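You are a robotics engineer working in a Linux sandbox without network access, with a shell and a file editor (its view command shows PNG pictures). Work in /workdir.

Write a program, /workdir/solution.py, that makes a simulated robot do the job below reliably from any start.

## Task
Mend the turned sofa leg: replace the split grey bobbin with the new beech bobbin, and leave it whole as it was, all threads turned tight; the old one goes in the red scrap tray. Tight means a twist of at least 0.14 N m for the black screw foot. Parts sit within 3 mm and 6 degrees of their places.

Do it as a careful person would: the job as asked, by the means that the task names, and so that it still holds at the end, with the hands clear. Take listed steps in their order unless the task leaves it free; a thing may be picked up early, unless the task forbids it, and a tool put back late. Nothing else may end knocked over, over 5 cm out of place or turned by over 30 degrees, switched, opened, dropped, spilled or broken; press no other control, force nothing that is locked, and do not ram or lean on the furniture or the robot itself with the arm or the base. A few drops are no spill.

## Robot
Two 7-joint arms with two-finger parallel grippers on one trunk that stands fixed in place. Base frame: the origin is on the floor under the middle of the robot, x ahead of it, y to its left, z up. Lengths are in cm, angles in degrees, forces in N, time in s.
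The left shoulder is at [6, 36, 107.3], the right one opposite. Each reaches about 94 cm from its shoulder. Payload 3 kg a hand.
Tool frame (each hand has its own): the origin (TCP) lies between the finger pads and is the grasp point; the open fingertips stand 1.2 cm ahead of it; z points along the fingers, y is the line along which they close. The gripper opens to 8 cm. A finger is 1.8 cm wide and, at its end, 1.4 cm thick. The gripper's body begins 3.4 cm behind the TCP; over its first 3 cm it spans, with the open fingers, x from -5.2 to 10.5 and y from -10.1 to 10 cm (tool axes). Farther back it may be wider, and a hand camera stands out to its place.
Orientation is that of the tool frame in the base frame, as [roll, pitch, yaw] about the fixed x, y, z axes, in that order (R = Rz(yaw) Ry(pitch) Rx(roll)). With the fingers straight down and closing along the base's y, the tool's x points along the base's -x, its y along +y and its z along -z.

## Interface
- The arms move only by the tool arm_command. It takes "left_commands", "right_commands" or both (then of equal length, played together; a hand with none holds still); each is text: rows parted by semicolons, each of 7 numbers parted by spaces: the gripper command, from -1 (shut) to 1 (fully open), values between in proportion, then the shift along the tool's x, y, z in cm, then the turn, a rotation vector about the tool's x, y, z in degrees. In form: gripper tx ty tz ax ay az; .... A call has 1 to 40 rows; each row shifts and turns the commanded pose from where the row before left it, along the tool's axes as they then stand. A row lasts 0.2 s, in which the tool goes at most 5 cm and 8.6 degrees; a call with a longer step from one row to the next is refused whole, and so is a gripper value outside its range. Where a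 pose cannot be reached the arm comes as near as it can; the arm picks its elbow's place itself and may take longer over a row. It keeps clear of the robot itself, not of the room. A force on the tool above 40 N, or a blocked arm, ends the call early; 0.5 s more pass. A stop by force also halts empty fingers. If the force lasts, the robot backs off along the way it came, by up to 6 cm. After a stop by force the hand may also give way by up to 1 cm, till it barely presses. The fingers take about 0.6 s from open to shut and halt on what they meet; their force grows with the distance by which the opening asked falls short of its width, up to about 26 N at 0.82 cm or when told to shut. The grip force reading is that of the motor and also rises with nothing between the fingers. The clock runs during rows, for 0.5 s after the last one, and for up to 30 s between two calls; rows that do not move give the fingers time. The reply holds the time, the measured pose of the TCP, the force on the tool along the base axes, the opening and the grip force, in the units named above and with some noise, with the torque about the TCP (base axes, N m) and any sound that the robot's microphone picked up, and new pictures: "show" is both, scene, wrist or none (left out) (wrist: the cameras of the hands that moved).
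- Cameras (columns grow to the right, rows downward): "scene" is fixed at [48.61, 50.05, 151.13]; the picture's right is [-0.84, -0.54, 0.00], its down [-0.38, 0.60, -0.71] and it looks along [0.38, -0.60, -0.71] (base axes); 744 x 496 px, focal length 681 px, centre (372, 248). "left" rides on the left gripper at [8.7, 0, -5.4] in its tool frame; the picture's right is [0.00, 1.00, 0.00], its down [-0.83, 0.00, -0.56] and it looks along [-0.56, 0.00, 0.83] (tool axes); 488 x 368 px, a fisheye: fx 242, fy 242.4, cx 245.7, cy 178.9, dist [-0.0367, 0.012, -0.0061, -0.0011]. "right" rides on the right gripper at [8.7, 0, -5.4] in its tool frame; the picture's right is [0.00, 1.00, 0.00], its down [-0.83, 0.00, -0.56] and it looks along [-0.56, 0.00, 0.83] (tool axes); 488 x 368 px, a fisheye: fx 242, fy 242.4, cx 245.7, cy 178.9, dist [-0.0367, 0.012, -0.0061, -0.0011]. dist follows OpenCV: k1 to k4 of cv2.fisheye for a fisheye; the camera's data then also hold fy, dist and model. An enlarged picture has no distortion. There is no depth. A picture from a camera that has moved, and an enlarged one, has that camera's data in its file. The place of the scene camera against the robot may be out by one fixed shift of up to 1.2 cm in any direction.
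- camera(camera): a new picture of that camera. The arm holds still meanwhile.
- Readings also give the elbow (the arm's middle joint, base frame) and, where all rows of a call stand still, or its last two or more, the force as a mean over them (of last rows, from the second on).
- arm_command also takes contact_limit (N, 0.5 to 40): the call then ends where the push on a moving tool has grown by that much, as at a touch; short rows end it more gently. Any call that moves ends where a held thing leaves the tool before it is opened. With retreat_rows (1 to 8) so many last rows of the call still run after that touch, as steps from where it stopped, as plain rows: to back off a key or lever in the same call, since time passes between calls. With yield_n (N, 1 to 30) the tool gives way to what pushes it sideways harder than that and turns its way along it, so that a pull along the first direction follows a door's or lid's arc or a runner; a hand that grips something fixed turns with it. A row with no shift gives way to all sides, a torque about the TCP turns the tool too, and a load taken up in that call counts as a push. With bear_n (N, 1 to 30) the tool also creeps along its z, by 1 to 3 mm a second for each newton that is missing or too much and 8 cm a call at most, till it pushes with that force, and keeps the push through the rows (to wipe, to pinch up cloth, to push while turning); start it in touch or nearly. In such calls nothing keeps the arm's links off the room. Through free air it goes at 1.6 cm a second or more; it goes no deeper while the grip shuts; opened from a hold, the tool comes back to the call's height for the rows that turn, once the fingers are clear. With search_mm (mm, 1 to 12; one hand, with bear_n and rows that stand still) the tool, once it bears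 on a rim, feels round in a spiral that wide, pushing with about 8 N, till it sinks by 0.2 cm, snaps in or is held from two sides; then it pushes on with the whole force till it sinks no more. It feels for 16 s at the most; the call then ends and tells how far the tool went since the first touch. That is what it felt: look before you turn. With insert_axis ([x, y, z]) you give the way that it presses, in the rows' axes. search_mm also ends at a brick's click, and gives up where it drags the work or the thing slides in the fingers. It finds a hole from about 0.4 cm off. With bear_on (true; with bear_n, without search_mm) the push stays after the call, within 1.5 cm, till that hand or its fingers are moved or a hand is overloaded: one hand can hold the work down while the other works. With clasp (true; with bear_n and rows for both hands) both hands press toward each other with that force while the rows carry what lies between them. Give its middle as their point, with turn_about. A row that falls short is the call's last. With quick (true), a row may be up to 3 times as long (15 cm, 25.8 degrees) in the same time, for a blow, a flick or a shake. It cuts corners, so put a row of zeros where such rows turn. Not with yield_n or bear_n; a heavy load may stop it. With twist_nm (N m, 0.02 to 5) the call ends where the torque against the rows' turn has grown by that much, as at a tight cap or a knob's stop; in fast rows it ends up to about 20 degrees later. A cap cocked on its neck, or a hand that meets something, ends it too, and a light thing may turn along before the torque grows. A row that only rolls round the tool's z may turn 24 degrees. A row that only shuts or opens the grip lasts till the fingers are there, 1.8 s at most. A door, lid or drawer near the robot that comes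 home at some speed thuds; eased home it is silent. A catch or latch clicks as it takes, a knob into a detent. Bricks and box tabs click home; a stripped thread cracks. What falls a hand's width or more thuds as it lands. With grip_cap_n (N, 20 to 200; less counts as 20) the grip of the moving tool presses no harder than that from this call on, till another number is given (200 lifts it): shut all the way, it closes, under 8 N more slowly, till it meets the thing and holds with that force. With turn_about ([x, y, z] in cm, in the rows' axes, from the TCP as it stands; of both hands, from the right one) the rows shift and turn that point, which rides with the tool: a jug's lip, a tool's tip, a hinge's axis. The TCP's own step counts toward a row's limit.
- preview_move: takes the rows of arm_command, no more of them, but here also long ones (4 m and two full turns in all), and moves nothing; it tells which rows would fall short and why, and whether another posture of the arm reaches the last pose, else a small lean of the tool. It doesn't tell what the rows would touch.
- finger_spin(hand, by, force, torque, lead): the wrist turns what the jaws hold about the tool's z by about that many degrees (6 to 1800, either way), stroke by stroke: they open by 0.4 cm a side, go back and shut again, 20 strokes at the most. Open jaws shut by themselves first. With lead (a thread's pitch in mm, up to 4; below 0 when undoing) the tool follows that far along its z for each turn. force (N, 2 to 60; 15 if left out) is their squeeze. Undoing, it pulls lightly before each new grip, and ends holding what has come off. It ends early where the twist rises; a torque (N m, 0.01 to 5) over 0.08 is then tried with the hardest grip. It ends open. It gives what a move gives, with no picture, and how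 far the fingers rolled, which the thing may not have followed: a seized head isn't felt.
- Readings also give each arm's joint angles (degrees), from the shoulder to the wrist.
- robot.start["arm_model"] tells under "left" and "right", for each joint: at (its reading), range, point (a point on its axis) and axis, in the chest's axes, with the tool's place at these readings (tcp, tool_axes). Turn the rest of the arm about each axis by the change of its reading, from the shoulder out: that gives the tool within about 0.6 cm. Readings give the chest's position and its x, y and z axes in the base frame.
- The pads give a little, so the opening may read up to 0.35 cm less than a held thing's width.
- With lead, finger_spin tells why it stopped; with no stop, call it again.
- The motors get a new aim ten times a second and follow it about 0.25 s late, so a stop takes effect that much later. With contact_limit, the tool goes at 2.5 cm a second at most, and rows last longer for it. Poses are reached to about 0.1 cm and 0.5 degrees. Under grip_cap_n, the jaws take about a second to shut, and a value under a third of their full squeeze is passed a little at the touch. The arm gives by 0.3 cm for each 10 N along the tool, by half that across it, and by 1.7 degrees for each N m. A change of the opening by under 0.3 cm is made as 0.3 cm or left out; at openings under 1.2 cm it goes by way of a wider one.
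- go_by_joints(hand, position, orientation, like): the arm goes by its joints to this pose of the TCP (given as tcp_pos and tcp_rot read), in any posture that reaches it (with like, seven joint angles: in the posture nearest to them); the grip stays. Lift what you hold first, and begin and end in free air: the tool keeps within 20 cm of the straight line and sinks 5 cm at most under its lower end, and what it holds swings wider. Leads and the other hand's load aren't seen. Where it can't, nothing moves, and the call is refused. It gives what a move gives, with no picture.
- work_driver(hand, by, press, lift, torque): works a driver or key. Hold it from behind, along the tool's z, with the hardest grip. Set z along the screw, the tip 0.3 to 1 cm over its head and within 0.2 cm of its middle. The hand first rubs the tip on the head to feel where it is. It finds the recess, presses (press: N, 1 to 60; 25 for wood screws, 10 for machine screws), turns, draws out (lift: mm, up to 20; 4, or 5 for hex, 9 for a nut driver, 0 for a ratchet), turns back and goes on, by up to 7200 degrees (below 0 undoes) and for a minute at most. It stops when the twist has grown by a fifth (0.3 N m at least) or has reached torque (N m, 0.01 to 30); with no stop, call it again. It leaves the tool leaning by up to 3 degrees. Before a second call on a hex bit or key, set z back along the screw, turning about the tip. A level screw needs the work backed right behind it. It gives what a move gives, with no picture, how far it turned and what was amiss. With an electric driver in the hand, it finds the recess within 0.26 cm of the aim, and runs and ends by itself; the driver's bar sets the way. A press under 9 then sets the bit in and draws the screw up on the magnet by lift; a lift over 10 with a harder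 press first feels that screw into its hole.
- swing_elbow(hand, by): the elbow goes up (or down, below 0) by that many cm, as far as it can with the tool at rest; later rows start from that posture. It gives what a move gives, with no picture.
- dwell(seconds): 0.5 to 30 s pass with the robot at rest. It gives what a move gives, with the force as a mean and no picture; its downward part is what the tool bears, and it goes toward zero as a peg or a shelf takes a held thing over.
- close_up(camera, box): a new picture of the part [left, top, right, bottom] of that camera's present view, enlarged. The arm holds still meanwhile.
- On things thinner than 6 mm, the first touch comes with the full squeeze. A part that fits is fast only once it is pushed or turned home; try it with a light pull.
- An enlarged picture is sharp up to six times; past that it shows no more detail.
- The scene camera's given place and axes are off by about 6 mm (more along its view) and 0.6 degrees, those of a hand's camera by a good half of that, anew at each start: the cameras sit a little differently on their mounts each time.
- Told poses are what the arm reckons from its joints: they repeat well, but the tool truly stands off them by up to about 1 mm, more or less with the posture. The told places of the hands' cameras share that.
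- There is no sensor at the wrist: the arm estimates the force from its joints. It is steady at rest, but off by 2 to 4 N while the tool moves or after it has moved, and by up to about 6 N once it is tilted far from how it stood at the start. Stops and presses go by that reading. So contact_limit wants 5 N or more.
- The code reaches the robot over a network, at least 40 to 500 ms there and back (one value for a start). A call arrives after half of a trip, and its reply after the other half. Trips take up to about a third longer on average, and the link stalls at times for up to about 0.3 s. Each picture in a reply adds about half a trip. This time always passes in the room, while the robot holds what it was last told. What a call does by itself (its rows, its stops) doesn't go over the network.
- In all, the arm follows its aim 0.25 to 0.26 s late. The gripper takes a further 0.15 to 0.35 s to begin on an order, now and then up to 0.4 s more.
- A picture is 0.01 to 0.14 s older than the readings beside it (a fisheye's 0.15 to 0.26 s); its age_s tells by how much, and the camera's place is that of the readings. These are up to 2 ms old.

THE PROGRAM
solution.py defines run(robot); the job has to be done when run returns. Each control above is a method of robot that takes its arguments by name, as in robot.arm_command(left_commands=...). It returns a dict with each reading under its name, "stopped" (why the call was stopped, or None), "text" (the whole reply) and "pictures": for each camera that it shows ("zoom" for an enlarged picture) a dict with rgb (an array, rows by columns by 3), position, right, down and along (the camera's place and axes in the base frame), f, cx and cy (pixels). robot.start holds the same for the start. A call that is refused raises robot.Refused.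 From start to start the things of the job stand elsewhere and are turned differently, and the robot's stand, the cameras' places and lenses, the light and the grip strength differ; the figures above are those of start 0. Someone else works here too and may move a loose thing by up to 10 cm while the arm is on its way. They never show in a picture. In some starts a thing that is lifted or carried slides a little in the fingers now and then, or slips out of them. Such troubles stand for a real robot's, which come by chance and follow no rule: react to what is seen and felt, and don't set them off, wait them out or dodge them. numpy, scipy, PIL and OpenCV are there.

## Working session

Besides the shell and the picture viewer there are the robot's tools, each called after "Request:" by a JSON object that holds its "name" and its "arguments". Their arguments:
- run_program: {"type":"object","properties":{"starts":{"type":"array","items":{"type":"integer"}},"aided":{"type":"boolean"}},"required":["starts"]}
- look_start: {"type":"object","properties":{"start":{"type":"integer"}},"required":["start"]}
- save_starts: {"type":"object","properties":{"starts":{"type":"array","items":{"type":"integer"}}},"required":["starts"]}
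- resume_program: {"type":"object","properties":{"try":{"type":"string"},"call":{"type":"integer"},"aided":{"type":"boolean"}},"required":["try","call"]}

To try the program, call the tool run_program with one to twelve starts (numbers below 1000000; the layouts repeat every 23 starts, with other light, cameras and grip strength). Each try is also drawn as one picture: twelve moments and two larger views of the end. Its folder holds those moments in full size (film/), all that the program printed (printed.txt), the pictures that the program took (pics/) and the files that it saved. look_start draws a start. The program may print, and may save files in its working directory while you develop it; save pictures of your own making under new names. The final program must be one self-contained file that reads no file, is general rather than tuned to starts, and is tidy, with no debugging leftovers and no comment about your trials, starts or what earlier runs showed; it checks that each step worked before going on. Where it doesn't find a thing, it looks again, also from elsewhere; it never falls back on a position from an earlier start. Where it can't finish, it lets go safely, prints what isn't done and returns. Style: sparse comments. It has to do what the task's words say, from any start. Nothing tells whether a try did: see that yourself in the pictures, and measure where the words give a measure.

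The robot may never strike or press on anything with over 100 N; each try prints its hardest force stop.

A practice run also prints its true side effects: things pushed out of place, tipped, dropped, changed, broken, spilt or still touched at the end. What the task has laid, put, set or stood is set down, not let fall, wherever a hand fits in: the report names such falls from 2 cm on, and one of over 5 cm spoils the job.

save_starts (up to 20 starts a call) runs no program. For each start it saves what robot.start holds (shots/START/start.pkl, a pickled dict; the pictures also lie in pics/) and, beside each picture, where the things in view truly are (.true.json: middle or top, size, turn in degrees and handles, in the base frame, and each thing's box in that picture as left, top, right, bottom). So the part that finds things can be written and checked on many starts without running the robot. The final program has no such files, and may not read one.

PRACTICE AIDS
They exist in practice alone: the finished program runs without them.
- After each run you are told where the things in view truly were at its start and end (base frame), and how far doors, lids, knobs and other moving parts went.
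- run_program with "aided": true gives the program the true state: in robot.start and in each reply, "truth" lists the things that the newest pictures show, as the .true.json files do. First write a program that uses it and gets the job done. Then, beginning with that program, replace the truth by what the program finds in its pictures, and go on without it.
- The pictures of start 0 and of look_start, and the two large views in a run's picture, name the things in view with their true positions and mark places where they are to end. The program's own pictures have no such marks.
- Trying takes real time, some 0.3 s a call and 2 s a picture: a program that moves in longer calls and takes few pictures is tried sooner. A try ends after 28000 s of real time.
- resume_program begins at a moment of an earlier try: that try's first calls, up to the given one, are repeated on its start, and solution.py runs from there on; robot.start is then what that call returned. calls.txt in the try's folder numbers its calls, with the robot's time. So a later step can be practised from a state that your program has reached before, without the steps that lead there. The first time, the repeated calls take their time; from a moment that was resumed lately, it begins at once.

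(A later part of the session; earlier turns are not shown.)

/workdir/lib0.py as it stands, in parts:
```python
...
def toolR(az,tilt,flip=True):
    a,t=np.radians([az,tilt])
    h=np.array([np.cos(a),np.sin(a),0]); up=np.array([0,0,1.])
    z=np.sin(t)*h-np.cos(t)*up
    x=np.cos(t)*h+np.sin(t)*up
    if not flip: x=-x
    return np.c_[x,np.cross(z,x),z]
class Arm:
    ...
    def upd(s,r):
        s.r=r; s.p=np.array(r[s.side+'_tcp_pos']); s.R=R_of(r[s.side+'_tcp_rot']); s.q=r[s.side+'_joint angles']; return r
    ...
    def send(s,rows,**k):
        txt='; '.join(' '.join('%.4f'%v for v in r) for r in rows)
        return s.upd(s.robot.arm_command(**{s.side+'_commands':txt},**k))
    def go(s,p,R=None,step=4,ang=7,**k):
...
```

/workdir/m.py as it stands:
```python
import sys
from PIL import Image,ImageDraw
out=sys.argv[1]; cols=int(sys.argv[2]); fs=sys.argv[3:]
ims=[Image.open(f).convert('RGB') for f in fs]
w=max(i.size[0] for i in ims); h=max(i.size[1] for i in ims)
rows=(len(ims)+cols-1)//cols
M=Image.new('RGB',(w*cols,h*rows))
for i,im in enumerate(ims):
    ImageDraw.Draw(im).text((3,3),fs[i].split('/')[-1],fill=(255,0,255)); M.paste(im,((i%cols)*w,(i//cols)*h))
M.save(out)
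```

View /workdir/my/a.png

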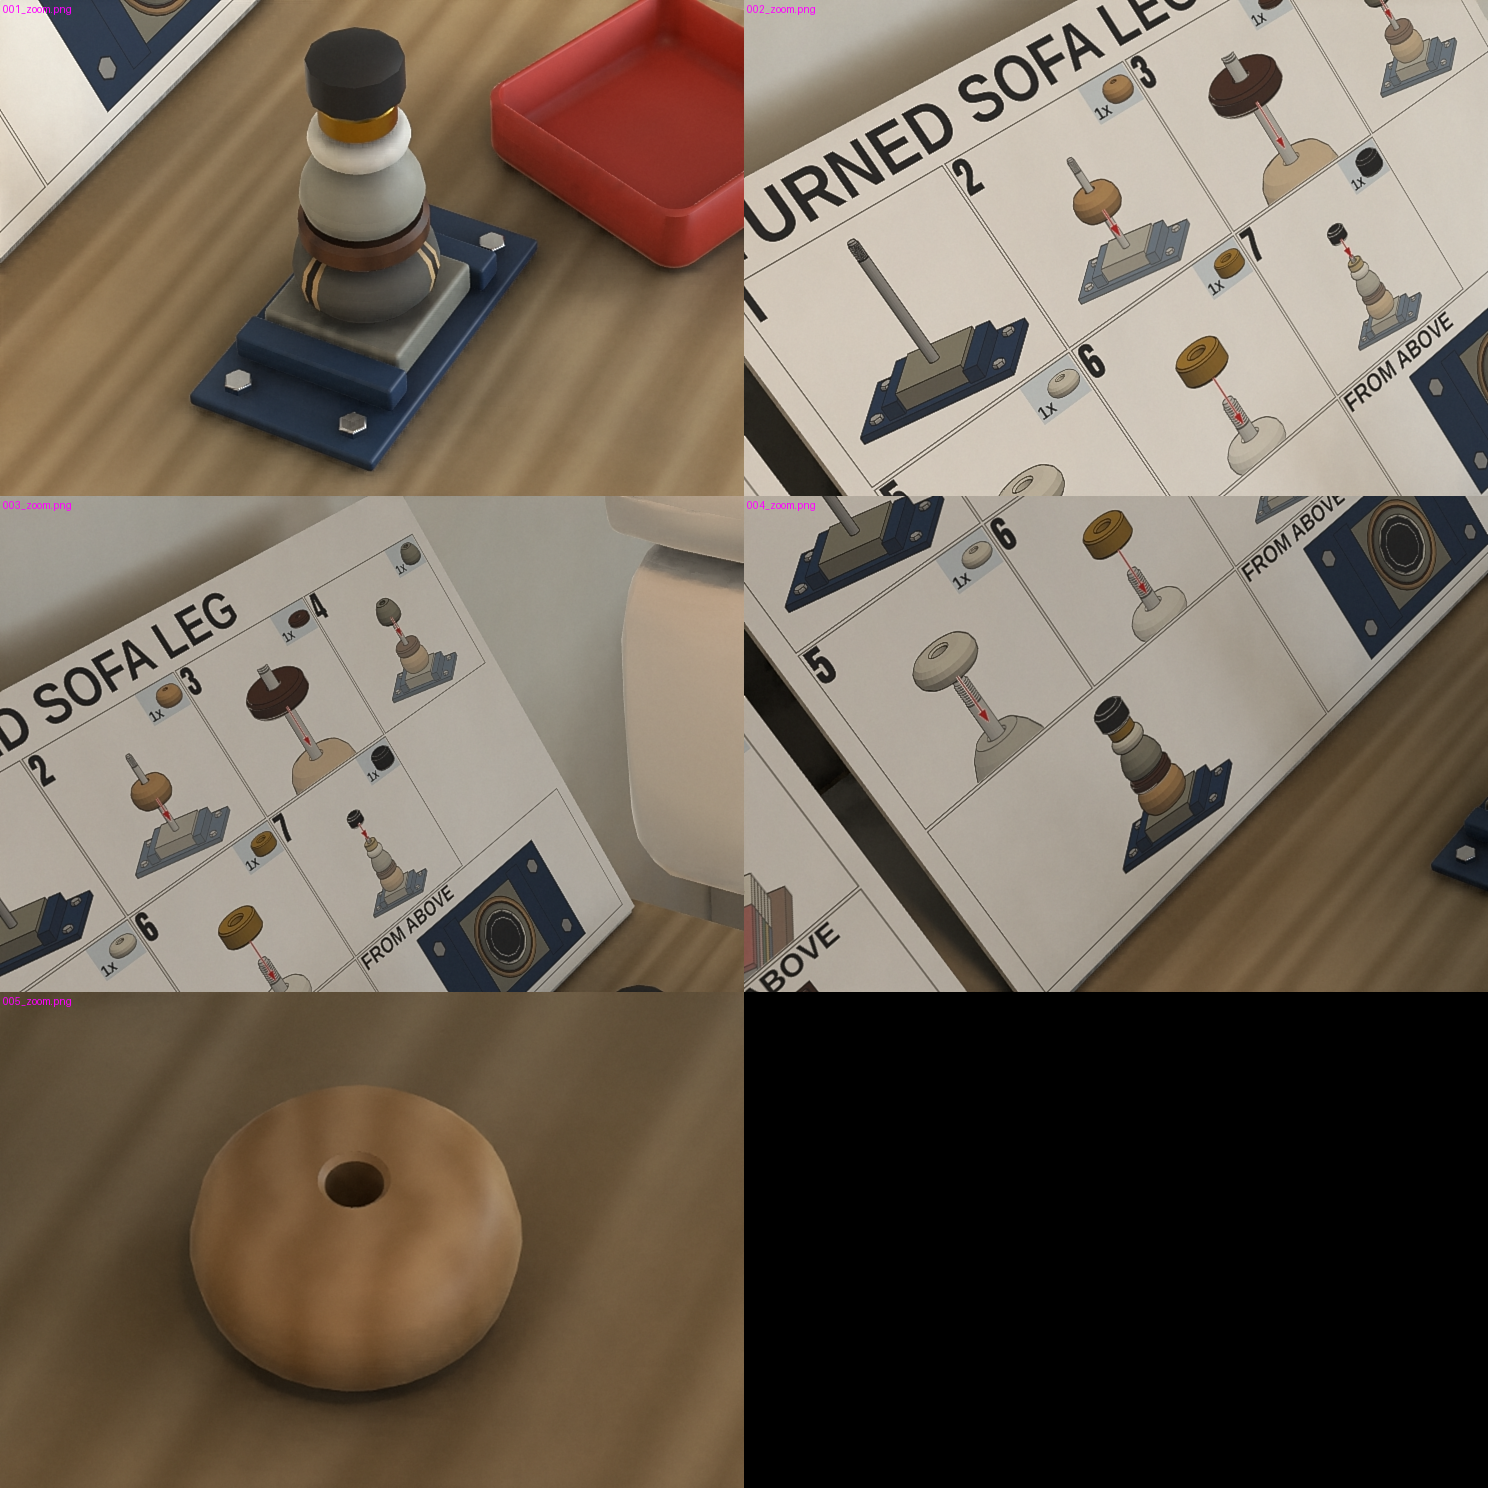

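View /workdir/my/b.png

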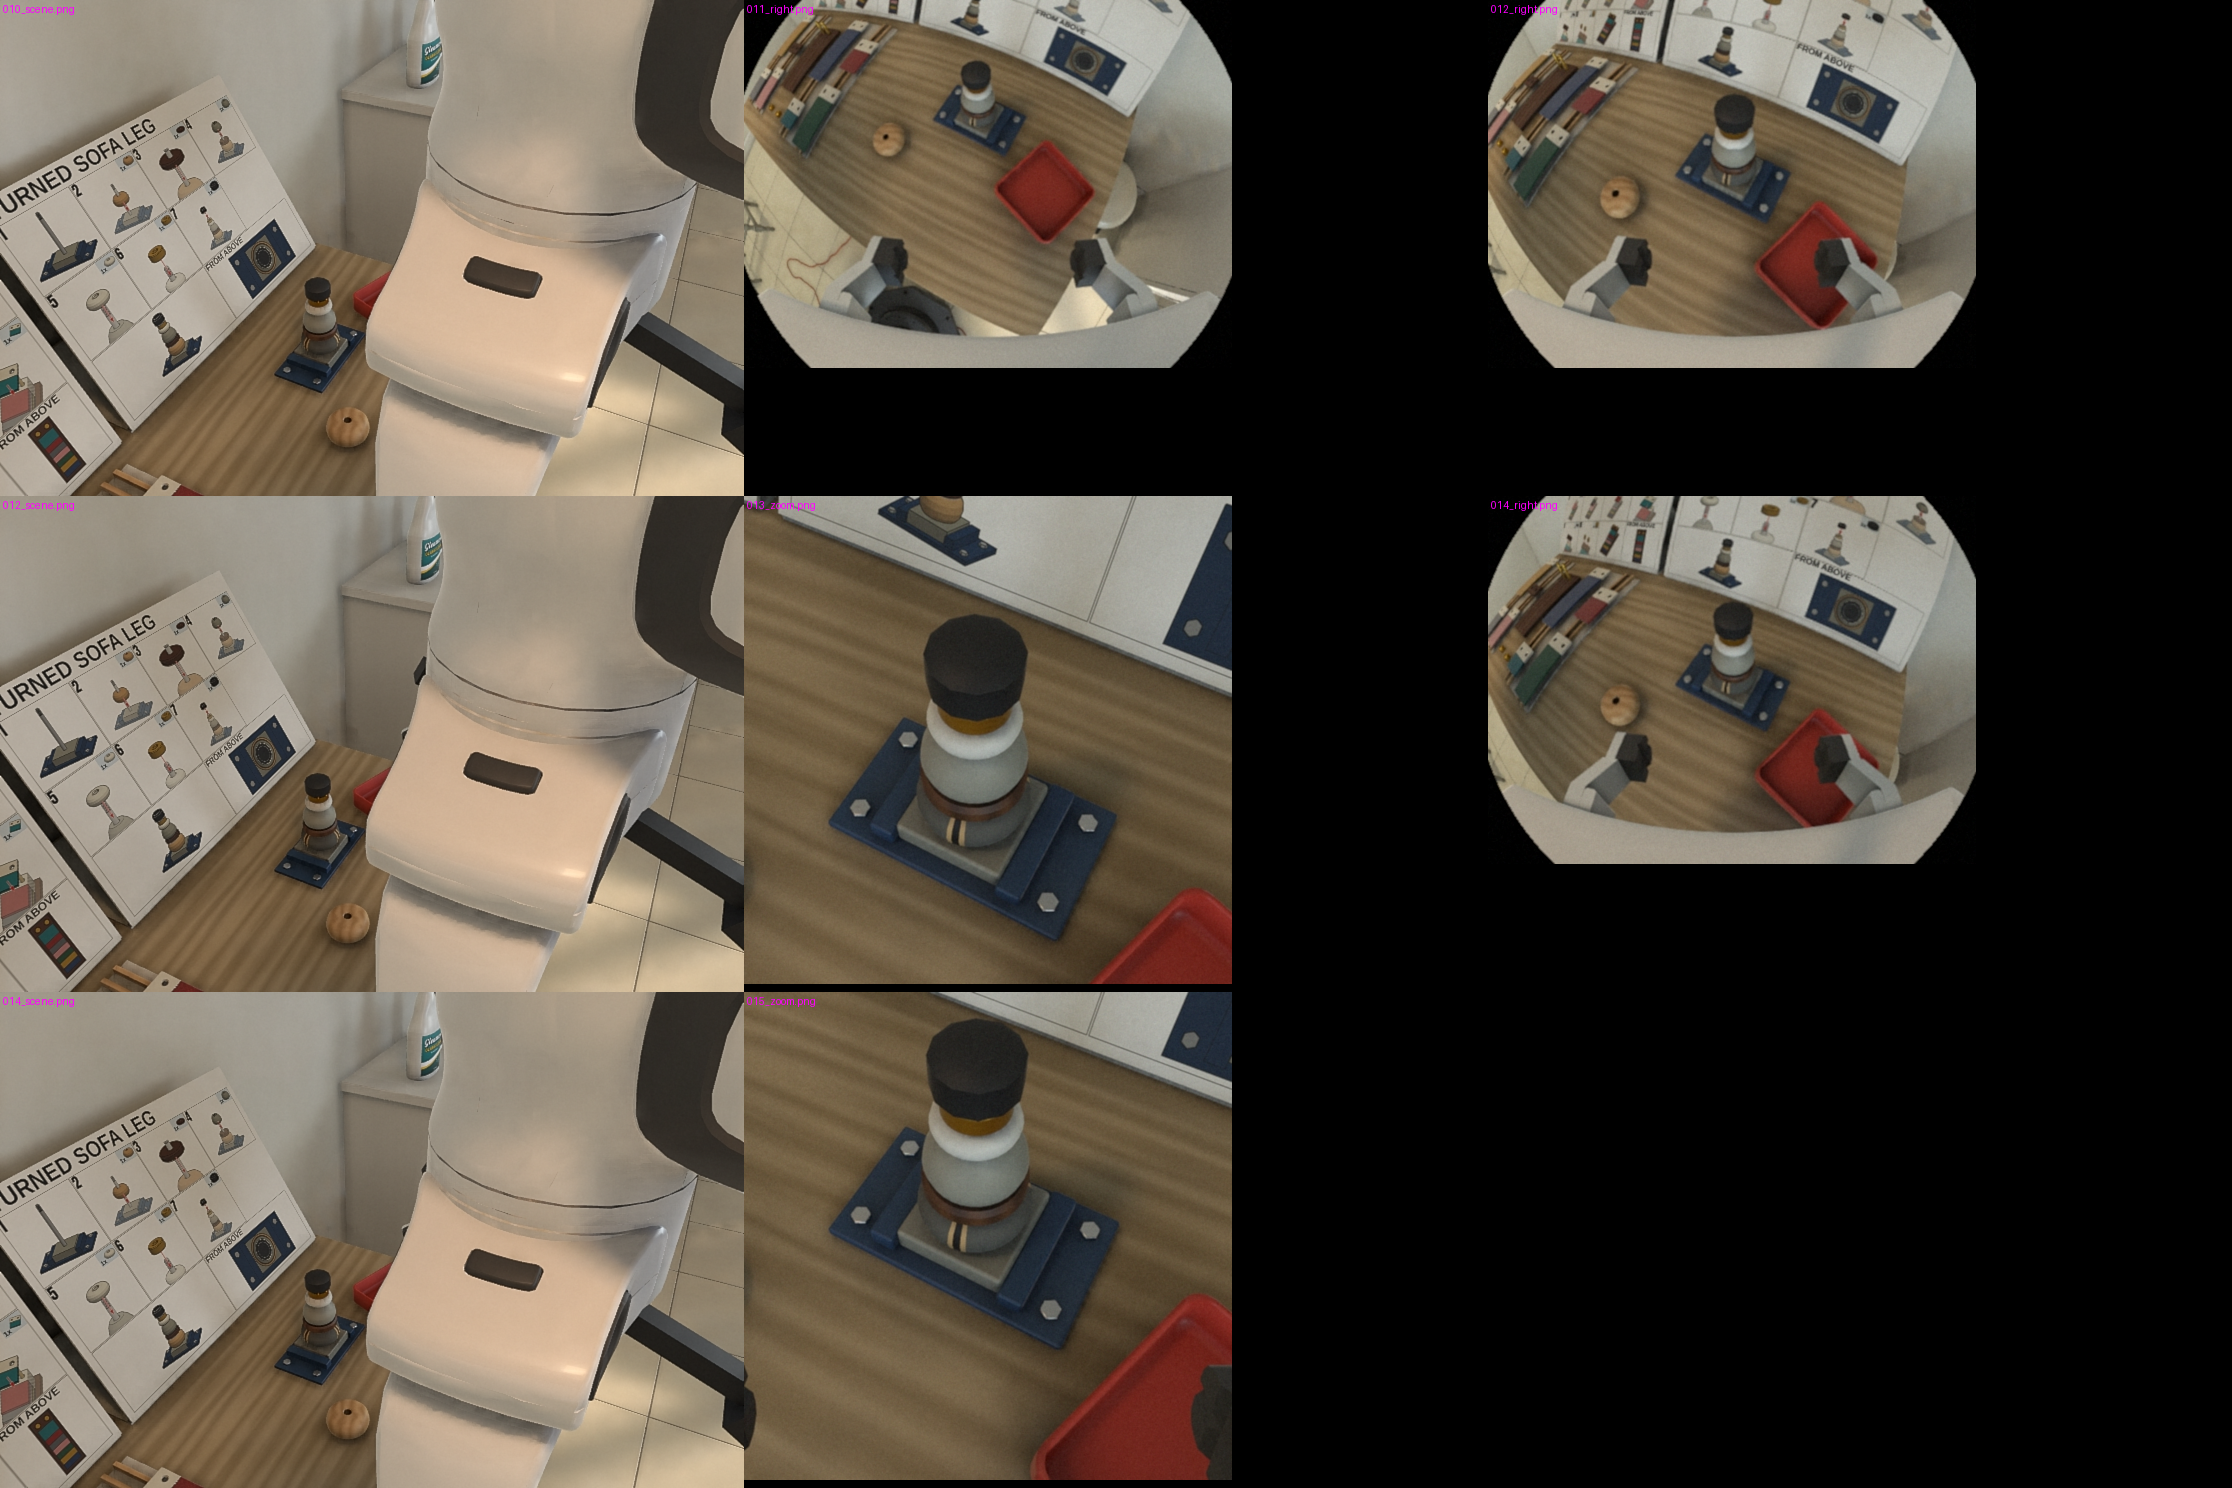

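```bash
cd /workdir; cat > kin0.py <<'E'
class Kin:
    def __init__(s,start,side):
        m=start['arm_model'][side]
        C=np.array(start['chest axes']).T; c=np.array(start['chest position'])
        s.at=np.array(m['at']); s.lo,s.hi=np.array(m['range']).T
        s.pt=np.array(m['point'])@C.T+c; s.ax=np.array(m['axis'])@C.T; s.ax/=np.linalg.norm(s.ax,axis=1)[:,None]
        s.tcp=C@np.array(m['tcp'])+c; s.R=C@np.array(m['tool_axes']).T
    def fk(s,q):
        R=np.eye(3);t=np.zeros(3);P=[];A=[]
        for i in range(7):
            P.append(R@s.pt[i]+t);A.append(R@s.ax[i])
            Ri=Rot.from_rotvec(s.ax[i]*np.radians(q[i]-s.at[i])).as_matrix()
            t=t+R@(s.pt[i]-Ri@s.pt[i]); R=R@Ri
        return R@s.tcp+t,R@s.R,np.array(P),np.array(A)
    def ik(s,p,R,q0,it=100):
        q=np.array(q0,float)
        for k in range(it):
            pp,RR,P,A=s.fk(q)
            e=np.r_[np.array(p)-pp,20*Rot.from_matrix(R@RR.T).as_rotvec()]
            if np.linalg.norm(e)<0.02: return q,0
            J=np.r_[np.cross(A,pp-P).T,20*A.T]
            dq=np.degrees(J.T@np.linalg.solve(J@J.T+4*np.eye(6),e))
            q=np.clip(q+dq*min(1,15/np.abs(dq).max()),s.lo+3,s.hi-3)
        return q,np.linalg.norm(e)
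E
cat > t1.py <<'E'
exec(open('lib0.py').read());exec(open('kin0.py').read())
d=pickle.load(open('shots/1/start.pkl','rb'))
np.set_printoptions(precision=1,suppress=True)
K=Kin(d,'right');KL=Kin(d,'left')
print(K.fk([74.4, 25.2, -42.4, 119.5, 118.4, 8.1, 78.1])[0])
for p,az,t in [([76.5,1.5,84.5],28,0),([76.5,1.5,76],28,45),([76.5,1.5,86],28,45),([60,-10,74.5],28,45),([60,10,74.5],40,45),([60,10,74.5],28,45),([76.5,1.5,76],10,45),([76.5,1.5,76],45,45)]:
    q,e=K.ik(p,toolR(az,t),[25,30,0,90,0,30,-180]); print(p,az,t,q,e,K.fk(q)[2][[3,4]])
print()
for p,az,t in [([76.5,1.5,84.5],-26,0),([76.5,1.5,76],-26,45),([76.5,1.5,76],-10,45),([76.5,1.5,76],-45,45)]:
    q,e=KL.ik(p,toolR(az,t),[25,30,0,90,0,30,-180]); print(p,az,t,q,e,KL.fk(q)[2][[3,4]])
E
python3 t1.py
```

```text
[62.1 -8.  95. ]
[76.5, 1.5, 84.5] 28 0 [  27.6   67.3    0.8   44.7   -0.8   68.  -179.7] 0 [[ 34.6 -20.9 111.9]
 [ 68.7  -2.7 105.2]]
[76.5, 1.5, 76] 28 45 [  28.    65.1   -0.1   83.9   -0.4  -14.  -179.5] 0 [[ 34.4 -20.9 113.1]
 [ 58.1  -8.4  84.4]]
[76.5, 1.5, 86] 28 45 [  28.    51.1   -0.1   93.    -0.6   -9.1 -179.4] 0 [[ 32.3 -22.  120.7]
 [ 58.1  -8.4  94.4]]
[60, -10, 74.5] 28 45 [  19.3   49.8    5.8  129.    -0.5  -30.  -186.3] 6.985361089367962 [[ 33.5 -25.5 121.4]
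 [ 40.8 -19.1  83.4]]
[60, 10, 74.5] 40 45 [  41.1   57.5   -0.6  105.7    0.3  -28.2 -179.4] 0 [[ 29.5 -15.6 117.3]
 [ 44.1  -3.5  82.9]]
[60, 10, 74.5] 28 45 [  60.3   59.8  -19.5  105.7    6.9  -25.1 -158.9] 0 [[ 23.9 -10.2 116.5]
 [ 43.4  -2.4  83.3]]
[76.5, 1.5, 76] 10 45 [  49.9   68.9  -27.3   83.5    4.    -8.1 -145.9] 0 [[ 29.6 -13.9 111.8]
 [ 57.9  -6.8  85.5]]
[76.5, 1.5, 76] 45 45 [   6.7   68.8   25.4   83.3  -10.4   -8.6 -206. ] 0 [[ 37.5 -28.7 111.8]
 [ 59.5 -10.1  85.1]]

[76.5, 1.5, 84.5] -26 0 [  25.9   61.4    0.3   55.4   -0.3   63.2 -179.8] 0 [[ 34.5  22.1 115.1]
 [ 68.6   5.4 105.2]]
[76.5, 1.5, 76] -26 45 [  26.2   63.3   -0.2   88.    -0.1  -16.3 -179.7] 0 [[ 34.7  21.9 114.1]
 [ 57.8  10.7  84.4]]
[76.5, 1.5, 76] -10 45 [  47.2   66.6  -25.1   87.7    4.4  -11.4 -149.8] 0 [[ 30.3  15.  113. ]
 [ 57.6   9.4  85.3]]
[76.5, 1.5, 76] -45 45 [   1.9   67.8   27.3   87.1  -14.    -9.6 -206. ] 0 [[ 37.9  31.2 112.4]
 [ 59.5  13.1  85. ]]
```

```bash
cd /workdir; cat > ex2.py <<'E'
def run(robot):
    L=Arm(robot,'left'); Rr=Arm(robot,'right')
    Rr.go([55,-22,105],toolR(180,0))
    L.go([55,15,112],toolR(-90,0,False))
    L.go([55,8,114],toolR(-90,56,False),show='wrist')
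    log=[]
    def shot(box):
        r=robot.close_up(camera='left',box=box); log.append((r['pictures']['zoom'],Rr.p,Rr.R,Rr.r['right_grip_width']))
    for az in [180,135,90,45,0,-90]:
        Rr.go([55,-22,105],toolR(az,0)); Rr.send([[1,0,0,0,0,0,0]]*3)
        shot([150,90,350,270])
        if az in(180,90): shot([200,200,290,280])
    Rr.grip=-1; Rr.send([[-1,0,0,0,0,0,0]]*3)
    shot([200,200,290,280])
    pickle.dump(log,open('hand.pkl','wb'))
E
cat lib0.py ex2.py > solution.py
```

```text
(no output)
```

Request:
{"name": "run_program", "arguments": {"starts": [1], "aided": true}}

```text
start 1: the program ran to its end; ended at 30 s after 25 calls; force stops 0; side effects: none; picture: runs/004_start1/film.png
truly, at the start (base frame, cm): new beech bobbin middle [67.2, 11.5, 74.2], turned -21.0 degrees; dark leg collar middle [76.5, 1.5, 77.8], turned -90.0 degrees; grey leg baluster middle [76.5, 1.5, 79.6], turned -90.0 degrees; white leg bead middle [76.5, 1.5, 81.5], turned -90.0 degrees; brass leg ferrule middle [76.5, 1.5, 82.6], turned -90.0 degrees; black screw foot middle [76.5, 1.5, 84.1], turned -90.0 degrees; split grey bobbin middle [76.5, 1.5, 76.0], turned -90.0 degrees; scrap tray top [71.0, -11.4, 73.4], turned -109.0 degrees; green velvet swatch middle [64.0, 28.8, 74.4], turned -90.0 degrees; teal corduroy swatch middle [62.0, 36.4, 74.4], turned -90.0 degrees; ribbed card rest middle [72.0, 32.6, 73.6], turned -90.0 degrees; red canvas swatch middle [78.0, 28.8, 74.4], turned -90.0 degrees; brass post cap middle [60.0, 42.8, 73.6], turned -90.0 degrees
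truly, at the end (base frame, cm): new beech bobbin middle [67.2, 11.5, 74.2], turned -21.0 degrees; dark leg collar middle [76.5, 1.5, 77.8], turned -90.0 degrees; grey leg baluster middle [76.5, 1.5, 79.6], turned -90.0 degrees; white leg bead middle [76.5, 1.5, 81.5], turned -90.0 degrees; brass leg ferrule middle [76.5, 1.5, 82.6], turned -90.0 degrees; black screw foot middle [76.5, 1.5, 84.1], turned -90.0 degrees; split grey bobbin middle [76.5, 1.5, 76.0], turned -90.0 degrees; scrap tray top [71.0, -11.4, 73.4], turned -109.0 degrees; red scrap tray middle [71.0, -11.4, 74.4], turned -109.0 degrees
go right [ 55 -22 105] -> [ 54.99 -22.03 105.04] err 0.05 0.1 [8.5, -5.2, 7.4, 127.8, 0.6, 57.3, 15.5] None [-1.6, -0.2, -0.3]
go left [ 55  15 112] -> [ 55.01  15.   111.93] err 0.07 0.32 [17.7, -4.4, 5.4, 116.4, 0.4, 68.0, -67.3] None [-0.2, 1.2, 0.0]
go left [ 55   8 114] -> [ 55.06   8.03 114.11] err 0.13 0.38 [19.8, -6.0, -2.7, 125.5, 65.0, 60.3, -107.5] None [-0.2, 0.0, -0.3]
go right [ 55 -22 105] -> [ 54.99 -22.02 105.01] err 0.02 0.0 [8.5, -5.2, 7.3, 127.9, 0.8, 57.3, 15.4] None [-0.2, 0.9, 0.1]
go right [ 55 -22 105] -> [ 54.99 -22.   105.01] err 0.01 0.17 [6.6, -5.2, 9.2, 127.9, 0.8, 57.3, 60.4] None [-0.9, -0.2, 0.1]
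go right [ 55 -22 105] -> [ 55.02 -22.   104.95] err 0.05 0.14 [4.7, -5.2, 11.0, 127.9, 1.3, 57.2, 105.0] None [0.1, 0.5, -1.6]
go right [ 55 -22 105] -> [ 54.97 -22.03 105.03] err 0.05 0.22 [-73.9, -43.3, 77.9, 124.6, 44.6, 73.0, 118.7] None [-1.1, 1.9, 0.8]
go right [ 55 -22 105] -> [ 54.97 -22.09 105.06] err 0.11 26.3 [-94.6, -98.8, 61.6, 120.7, 83.2, 118.7, 118.9] None [-1.3, -0.8, 0.7]
go right [ 55 -22 105] -> [ 54.91 -22.23 105.08] err 0.26 116.3 [-94.6, -98.7, 61.6, 120.9, 83.1, 118.7, 118.7] None [-0.5, -0.5, 0.5]
```

```bash
cd /workdir; ls runs/004_start1; cat > t2.py <<'E'
import pickle,numpy as np,cv2
log=pickle.load(open('runs/004_start1/hand.pkl','rb'))
def proj(c,P):
    d=np.array(P)-c['position']; return np.array([c['cx']+c['f']*(d@c['right'])/(d@c['along']),c['cy']+c['f']*(d@c['down'])/(d@c['along'])])
ims=[]
for i,(c,p,R,w) in enumerate(log[:6]):
    im=cv2.resize(c['rgb'],None,fx=1.5,fy=1.5,interpolation=cv2.INTER_CUBIC)
    im=(255*(im/255.)**0.7).astype(np.uint8)
    k=0 if abs(R[:,0]@c['along'])<abs(R[:,1]@c['along']) else 1
    for a in range(-12,14,1):
        for z in range(-16,3,1):
            u=proj(c,p+R[:,k]*a+R[:,2]*z)*1.5
            cv2.circle(im,tuple(int(round(x)) for x in u),2 if a%5==0 and z%5==0 else 1,(255,0,0) if a%5==0 or z%5==0 else (0,200,0),-1)
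    cv2.imwrite(f'my/h{i}.png',im[...,::-1])
E
python3 t2.py; python3 m.py my/a.png 2 my/h[0-5].png
```

```text
calls.txt
film
film.png
hand.pkl
pics
printed.txt
solution.py
```

View /workdir/my/a.png

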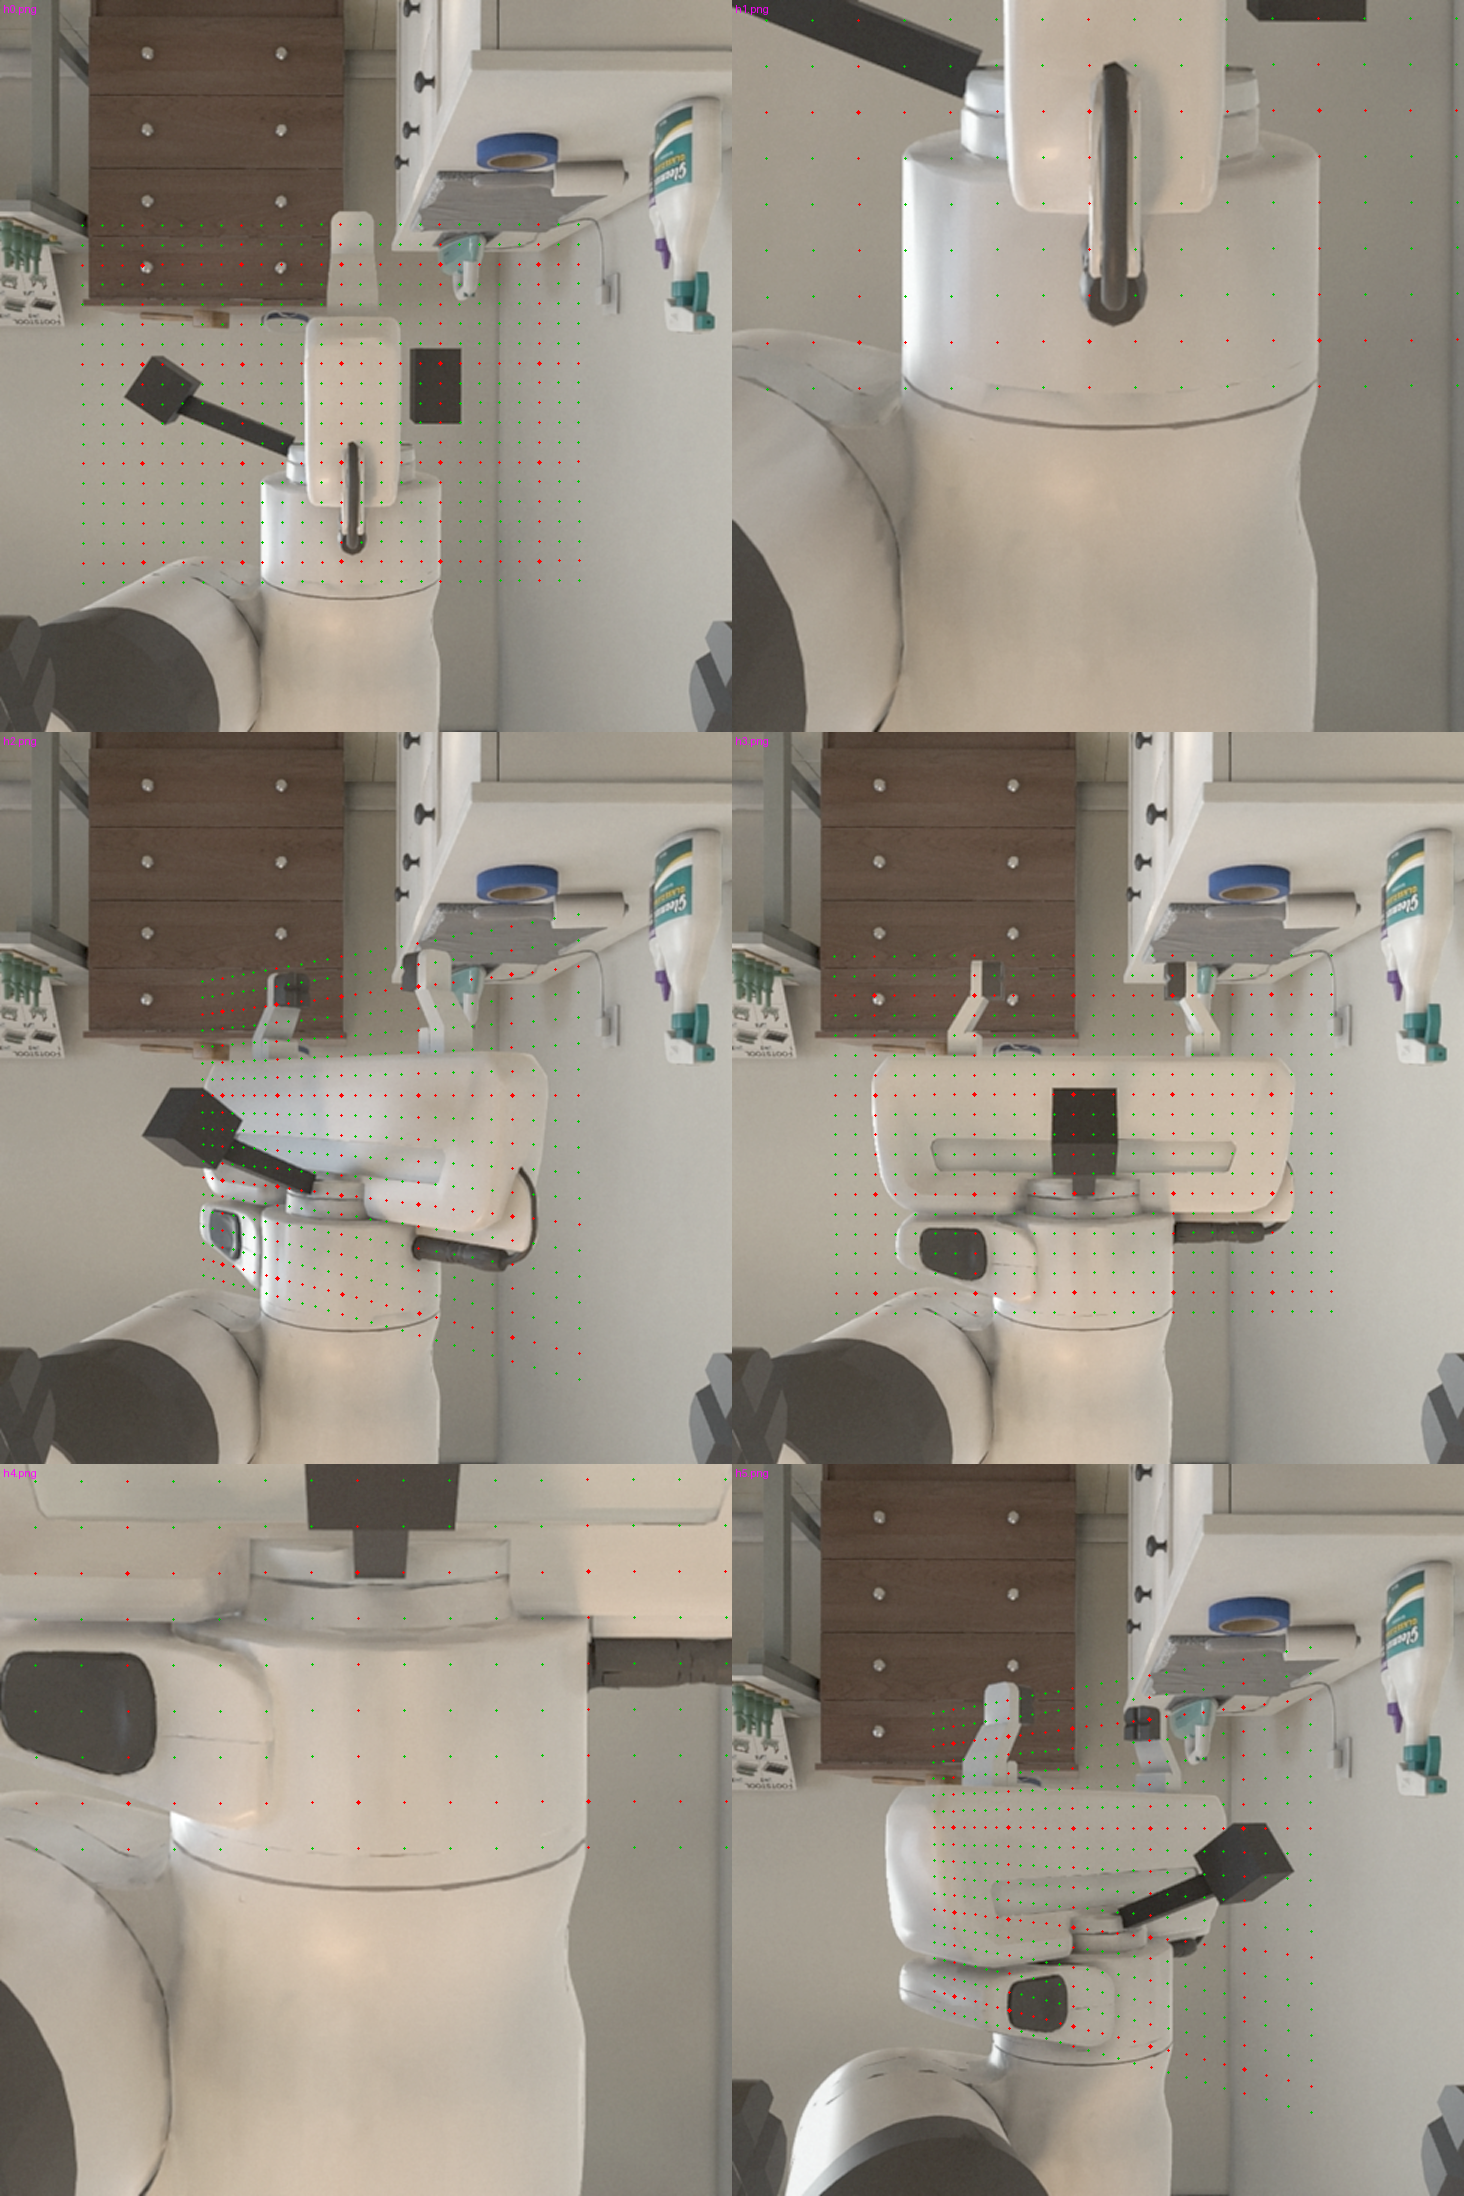

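```bash
cd /workdir; cat > ex3.py <<'E'
def tr(r,name):
    for t in r.get('truth',[]):
        if name in t['name']: return t
def run(robot):
    L=Arm(robot,'left'); A=Arm(robot,'right')
    leg=np.array(tr(robot.start,'foot')['centre'])
    L.go([45,30,105])
    A.go([60,-10,100],toolR(250,0))
    for i in range(3):
        A.send([[1,0,0,0,0,0,0]]); print('still',A.p,A.r['right_tcp_rot'])
    A.go([leg[0],leg[1],92]); 
    for i in range(3):
        A.send([[1,0,0,0,0,0,0]]); print('still',A.p,A.r['right_tcp_rot'])
    A.go([leg[0],leg[1],84.6],toolR(270,0),step=1); A.go([leg[0],leg[1],84.6],toolR(270,0),show='wrist')
    robot.close_up(camera='right',box=[185,200,305,320])
    for k in range(8):
        r=robot.finger_spin(hand='right',by=-360,lead=-1.5,force=25); A.upd(r)
        print(k,[l for l in r['text'].split('\n') if not l.startswith(('left','chest'))])
        print({k:v for k,v in r.items() if not k.startswith(('left','right','chest','text','truth'))})
        r=robot.close_up(camera='right',box=[185,200,305,320]); print(tr(r,'foot'))
        if A.r['right_grip_width']<3.4: break
E
cat lib0.py ex3.py > solution.py
```

```text
(no output)
```

Request:
{"name": "run_program", "arguments": {"starts": [1], "aided": true}}

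```text
start 1: the program ran to its end; ended at 277 s after 24 calls; force stops 0; side effects: leg foot is still touched; picture: runs/005_start1/film.png
truly, at the start (base frame, cm): new beech bobbin middle [67.2, 11.5, 74.2], turned -21.0 degrees; dark leg collar middle [76.5, 1.5, 77.8], turned -90.0 degrees; grey leg baluster middle [76.5, 1.5, 79.6], turned -90.0 degrees; white leg bead middle [76.5, 1.5, 81.5], turned -90.0 degrees; brass leg ferrule middle [76.5, 1.5, 82.6], turned -90.0 degrees; black screw foot middle [76.5, 1.5, 84.1], turned -90.0 degrees; split grey bobbin middle [76.5, 1.5, 76.0], turned -90.0 degrees; scrap tray top [71.0, -11.4, 73.4], turned -109.0 degrees; green velvet swatch middle [64.0, 28.8, 74.4], turned -90.0 degrees; teal corduroy swatch middle [62.0, 36.4, 74.4], turned -90.0 degrees; ribbed card rest middle [72.0, 32.6, 73.6], turned -90.0 degrees; red canvas swatch middle [78.0, 28.8, 74.4], turned -90.0 degrees; brass post cap middle [60.0, 42.8, 73.6], turned -90.0 degrees
truly, at the end (base frame, cm): new beech bobbin middle [67.2, 11.5, 74.2], turned -21.0 degrees; dark leg collar middle [76.5, 1.5, 77.8], turned -90.0 degrees; grey leg baluster middle [76.5, 1.5, 79.6], turned -90.0 degrees; white leg bead middle [76.5, 1.5, 81.5], turned -90.0 degrees; brass leg ferrule middle [76.5, 1.5, 82.6], turned -90.0 degrees; black screw foot middle [76.5, 1.5, 85.3], turned -82.0 degrees; split grey bobbin middle [76.5, 1.5, 76.0], turned -90.0 degrees; scrap tray top [71.0, -11.4, 73.4], turned -109.0 degrees; red scrap tray middle [71.0, -11.4, 74.4], turned -109.0 degrees; sofa leg leaflet middle [99.2, 1.5, 86.3], turned -90.0 degrees; red canvas swatch middle [78.0, 28.8, 74.4], turned -90.0 degrees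; green velvet swatch middle [64.0, 28.8, 74.4], turned -90.0 degrees; ribbed card rest middle [72.0, 32.6, 73.6], turned -90.0 degrees; teal corduroy swatch middle [62.0, 36.4, 74.4], turned -90.0 degrees; blue twill swatch middle [78.2, 36.4, 74.4], turned -90.0 degrees; brass post cap middle [60.0, 42.8, 73.6], turned -90.0 degrees
', 'right_mean force: [-2.06, -0.23, -1.28]', 'right_moment: [-0.1, -0.09, 0.21]', 'right_grip_width: 4.79', 'right_gripper_force: 0.1', 'right_joint angles: [23.9, 71.5, 10.3, 36.5, -9.2, 74.2, -60.9]', 'right_elbow: [35.2, -21.5, 109.58]', 'fingers rolled: -360.0', 'strokes: 4']
{'stopped': None, 'clock': 142.6, 'fingers rolled': -360.0, 'strokes': 4, 'pictures': {}}
{'name': 'black screw foot', 'centre': [76.5, 1.5, 84.4], 'size': [3.2, 3.2, 1.8], 'yaw': -90.0, 'tilt': 0, 'foot_top_z': [83.5, 85.3]}
3 ['clock: 200.9', 'right_tcp_pos: [76.52, 1.43, 84.92]', 'right_tcp_rot: [179.7, -0.8, -122.5]', 'right_wrist_force: [0.1, -0.3, -0.7]', 'right_mean force: [-0.4, -0.08, -0.83]', 'right_moment: [0.09, -0.02, -0.12]', 'right_grip_width: 4.79', 'right_gripper_force: 0.2', 'right_joint angles: [23.7, 69.2, 10.4, 40.9, -10.4, 71.4, -26.6]', 'right_elbow: [35.09, -21.6, 110.92]', 'fingers rolled: -360.0', 'strokes: 7']
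{'stopped': None, 'clock': 200.9, 'fingers rolled': -360.0, 'strokes': 7, 'pictures': {}}
{'name': 'black screw foot', 'centre': [76.5, 1.5, 84.6], 'size': [3.2, 3.2, 1.8], 'yaw': -91.0, 'tilt': 0, 'foot_top_z': [83.7, 85.5]}
4 ['clock: 239.6', 'right_tcp_pos: [76.52, 1.43, 85.06]', 'right_tcp_rot: [179.4, -1.0, -121.9]', 'right_wrist_force: [-0.2, -0.1, -0.1]', 'right_mean force: [-0.53, -0.31, 0.01]', 'right_moment: [-0.15, -0.14, 0.08]', 'right_grip_width: 4.75', 'right_gripper_force: 0.1', 'right_joint angles: [24.9, 69.6, 7.6, 39.7, -7.4, 72.2, -28.1]', 'right_elbow: [34.99, -21.28, 110.68]', 'fingers rolled: -360.0', 'strokes: 4']
{'stopped': None, 'clock': 239.6, 'fingers rolled': -360.0, 'strokes': 4, 'pictures': {}}
{'name': 'black screw foot', 'centre': [76.5, 1.5, 84.7], 'size': [3.2, 3.2, 1.8], 'yaw': -85.0, 'tilt': 0, 'foot_top_z': [83.8, 85.6]}
5 ['clock: 277.0', 'right_tcp_pos: [76.51, 1.42, 85.72]', 'right_tcp_rot: [179.3, -0.8, -121.4]', 'right_wrist_force: [-2.0, 0.2, -2.0]', 'right_moment: [-0.06, -0.04, -0.06]', 'right_grip_width: 3.06', 'right_gripper_force: 24.0', 'right_joint angles: [24.7, 68.4, 7.8, 40.9, -7.5, 72.0, -28.6]', 'right_elbow: [35.0, -21.52, 111.32]', 'fingers rolled: -360.0', 'strokes: 4', 'stopped: it has come off its thread and is still held']
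{'stopped': 'it has come off its thread and is still held', 'clock': 277.0, 'fingers rolled': -360.0, 'strokes': 4, 'pictures': {}}
{'name': 'black screw foot', 'centre': [76.5, 1.5, 85.3], 'size': [3.2, 3.2, 1.8], 'yaw': -82.0, 'tilt': 1, 'foot_top_z': [84.4, 86.3]}
```

```bash
cd /workdir; head -22 runs/005_start1/printed.txt | cut -c1-520; P=runs/005_start1/pics; ls $P/*.png
```

```text
go left [ 45  30 105] -> [ 45.02  30.05 104.97] err 0.06 0.22 [9.2, -25.6, -0.6, 148.2, -0.1, 57.3, 8.8] None [-0.4, -1.9, 0.9]
go right [ 60 -10 100] -> [ 59.92  -9.97 100.08] err 0.12 0.14 [14.1, 13.0, 12.3, 112.7, -3.5, 54.6, -41.8] None [-1.6, 0.5, -0.5]
still [ 59.93 -10.   100.07] [-179.9, 0.0, -110.2]
still [ 59.92 -10.   100.07] [-179.9, 0.0, -110.2]
still [ 59.92 -10.   100.07] [-179.9, 0.0, -110.2]
go right [76.5  1.5 92. ] -> [76.51  1.51 91.98] err 0.02 0.14 [23.8, 62.8, 9.9, 42.4, -9.1, 75.3, -39.1] None [-0.9, 1.1, 0.6]
still [76.51  1.53 91.92] [-179.9, 0.0, -110.2]
still [76.51  1.54 91.93] [-179.9, 0.0, -110.2]
still [76.51  1.53 91.92] [-179.9, 0.0, -110.2]
go right [76.5  1.5 84.6] -> [76.47  1.49 84.63] err 0.04 0.22 [22.7, 68.0, 12.0, 44.0, -12.1, 69.0, -58.3] None [0.0, -0.8, 1.1]
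go right [76.5  1.5 84.6] -> [76.55  1.55 84.52] err 0.11 0.17 [22.9, 68.6, 12.0, 43.0, -12.0, 69.4, -58.3] None [-0.4, -0.2, 0.9]
0 ['clock: 63.6', 'right_tcp_pos: [76.5, 1.42, 84.63]', 'right_tcp_rot: [179.2, 0.7, -90.5]', 'right_wrist_force: [-0.8, 0.3, -0.1]', 'right_mean force: [-0.5, 0.65, -0.04]', 'right_moment: [-0.08, -0.11, -0.13]', 'right_grip_width: 4.77', 'right_gripper_force: 0.0', 'right_joint angles: [23.0, 68.4, 11.0, 43.1, -10.0, 69.6, -58.8]', 'right_elbow: [35.21, -21.91, 111.41]', 'fingers rolled: -360.0', 'strokes: 5']
{'stopped': None, 'clock': 63.6, 'fingers rolled': -360.0, 'strokes': 5, 'pictures': {}}
{'name': 'black screw foot', 'centre': [76.5, 1.5, 84.2], 'size': [3.2, 3.2, 1.8], 'yaw': -89.0, 'tilt': 0, 'foot_top_z': [83.3, 85.1]}
1 ['clock: 103.2', 'right_tcp_pos: [76.52, 1.46, 84.78]', 'right_tcp_rot: [178.1, 0.6, -89.7]', 'right_wrist_force: [-0.7, -0.6, -0.1]', 'right_mean force: [-1.05, -0.77, -0.24]', 'right_moment: [0.03, -0.18, 0.1]', 'right_grip_width: 4.79', 'right_gripper_force: 0.0', 'right_joint angles: [23.7, 70.9, 10.4, 38.0, -8.8, 73.1, -60.3]', 'right_elbow: [35.2, -21.6, 110.0]', 'fingers rolled: -360.0', 'strokes: 4']
{'stopped': None, 'clock': 103.2, 'fingers rolled': -360.0, 'strokes': 4, 'pictures': {}}
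{'name': 'black screw foot', 'centre': [76.5, 1.5, 84.3], 'size': [3.2, 3.2, 1.8], 'yaw': -89.0, 'tilt': 0, 'foot_top_z': [83.4, 85.2]}
2 ['clock: 142.6', 'right_tcp_pos: [76.51, 1.4, 84.87]', 'right_tcp_rot: [178.1, 0.0, -89.1]', 'right_wrist_force: [-1.9, -0.8, -1.0]', 'right_mean force: [-2.06, -0.23, -1.28]', 'right_moment: [-0.1, -0.09, 0.21]', 'right_grip_width: 4.79', 'right_gripper_force: 0.1', 'right_joint angles: [23.9, 71.5, 10.3, 36.5, -9.2, 74.2, -60.9]', 'right_elbow: [35.2, -21.5, 109.58]', 'fingers rolled: -360.0', 'strokes: 4']
{'stopped': None, 'clock': 142.6, 'fingers rolled': -360.0, 'strokes': 4, 'pictures': {}}
{'name': 'black screw foot', 'centre': [76.5, 1.5, 84.4], 'size': [3.2, 3.2, 1.8], 'yaw': -90.0, 'tilt': 0, 'foot_top_z': [83.5, 85.3]}
3 ['clock: 200.9', 'right_tcp_pos: [76.52, 1.43, 84.92]', 'right_tcp_rot: [179.7, -0.8, -122.5]', 'right_wrist_force: [0.1, -0.3, -0.7]', 'right_mean force: [-0.4, -0.08, -0.83]', 'right_moment: [0.09, -0.02, -0.12]', 'right_grip_width: 4.79', 'right_gripper_force: 0.2', 'right_joint angles: [23.7, 69.2, 10.4, 40.9, -10.4, 71.4, -26.6]', 'right_elbow: [35.09, -21.6, 110.92]', 'fingers rolled: -360.0', 'strokes: 7']
{'stopped': None, 'clock': 200.9, 'fingers rolled': -360.0, 'strokes': 7, 'pictures': {}}
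runs/005_start1/pics/000_left.png
runs/005_start1/pics/000_right.png
runs/005_start1/pics/000_scene.png
runs/005_start1/pics/013_right.png
runs/005_start1/pics/014_zoom.png
runs/005_start1/pics/017_zoom.png
runs/005_start1/pics/020_zoom.png
runs/005_start1/pics/023_zoom.png
runs/005_start1/pics/026_zoom.png
runs/005_start1/pics/029_zoom.png
runs/005_start1/pics/032_zoom.png
```

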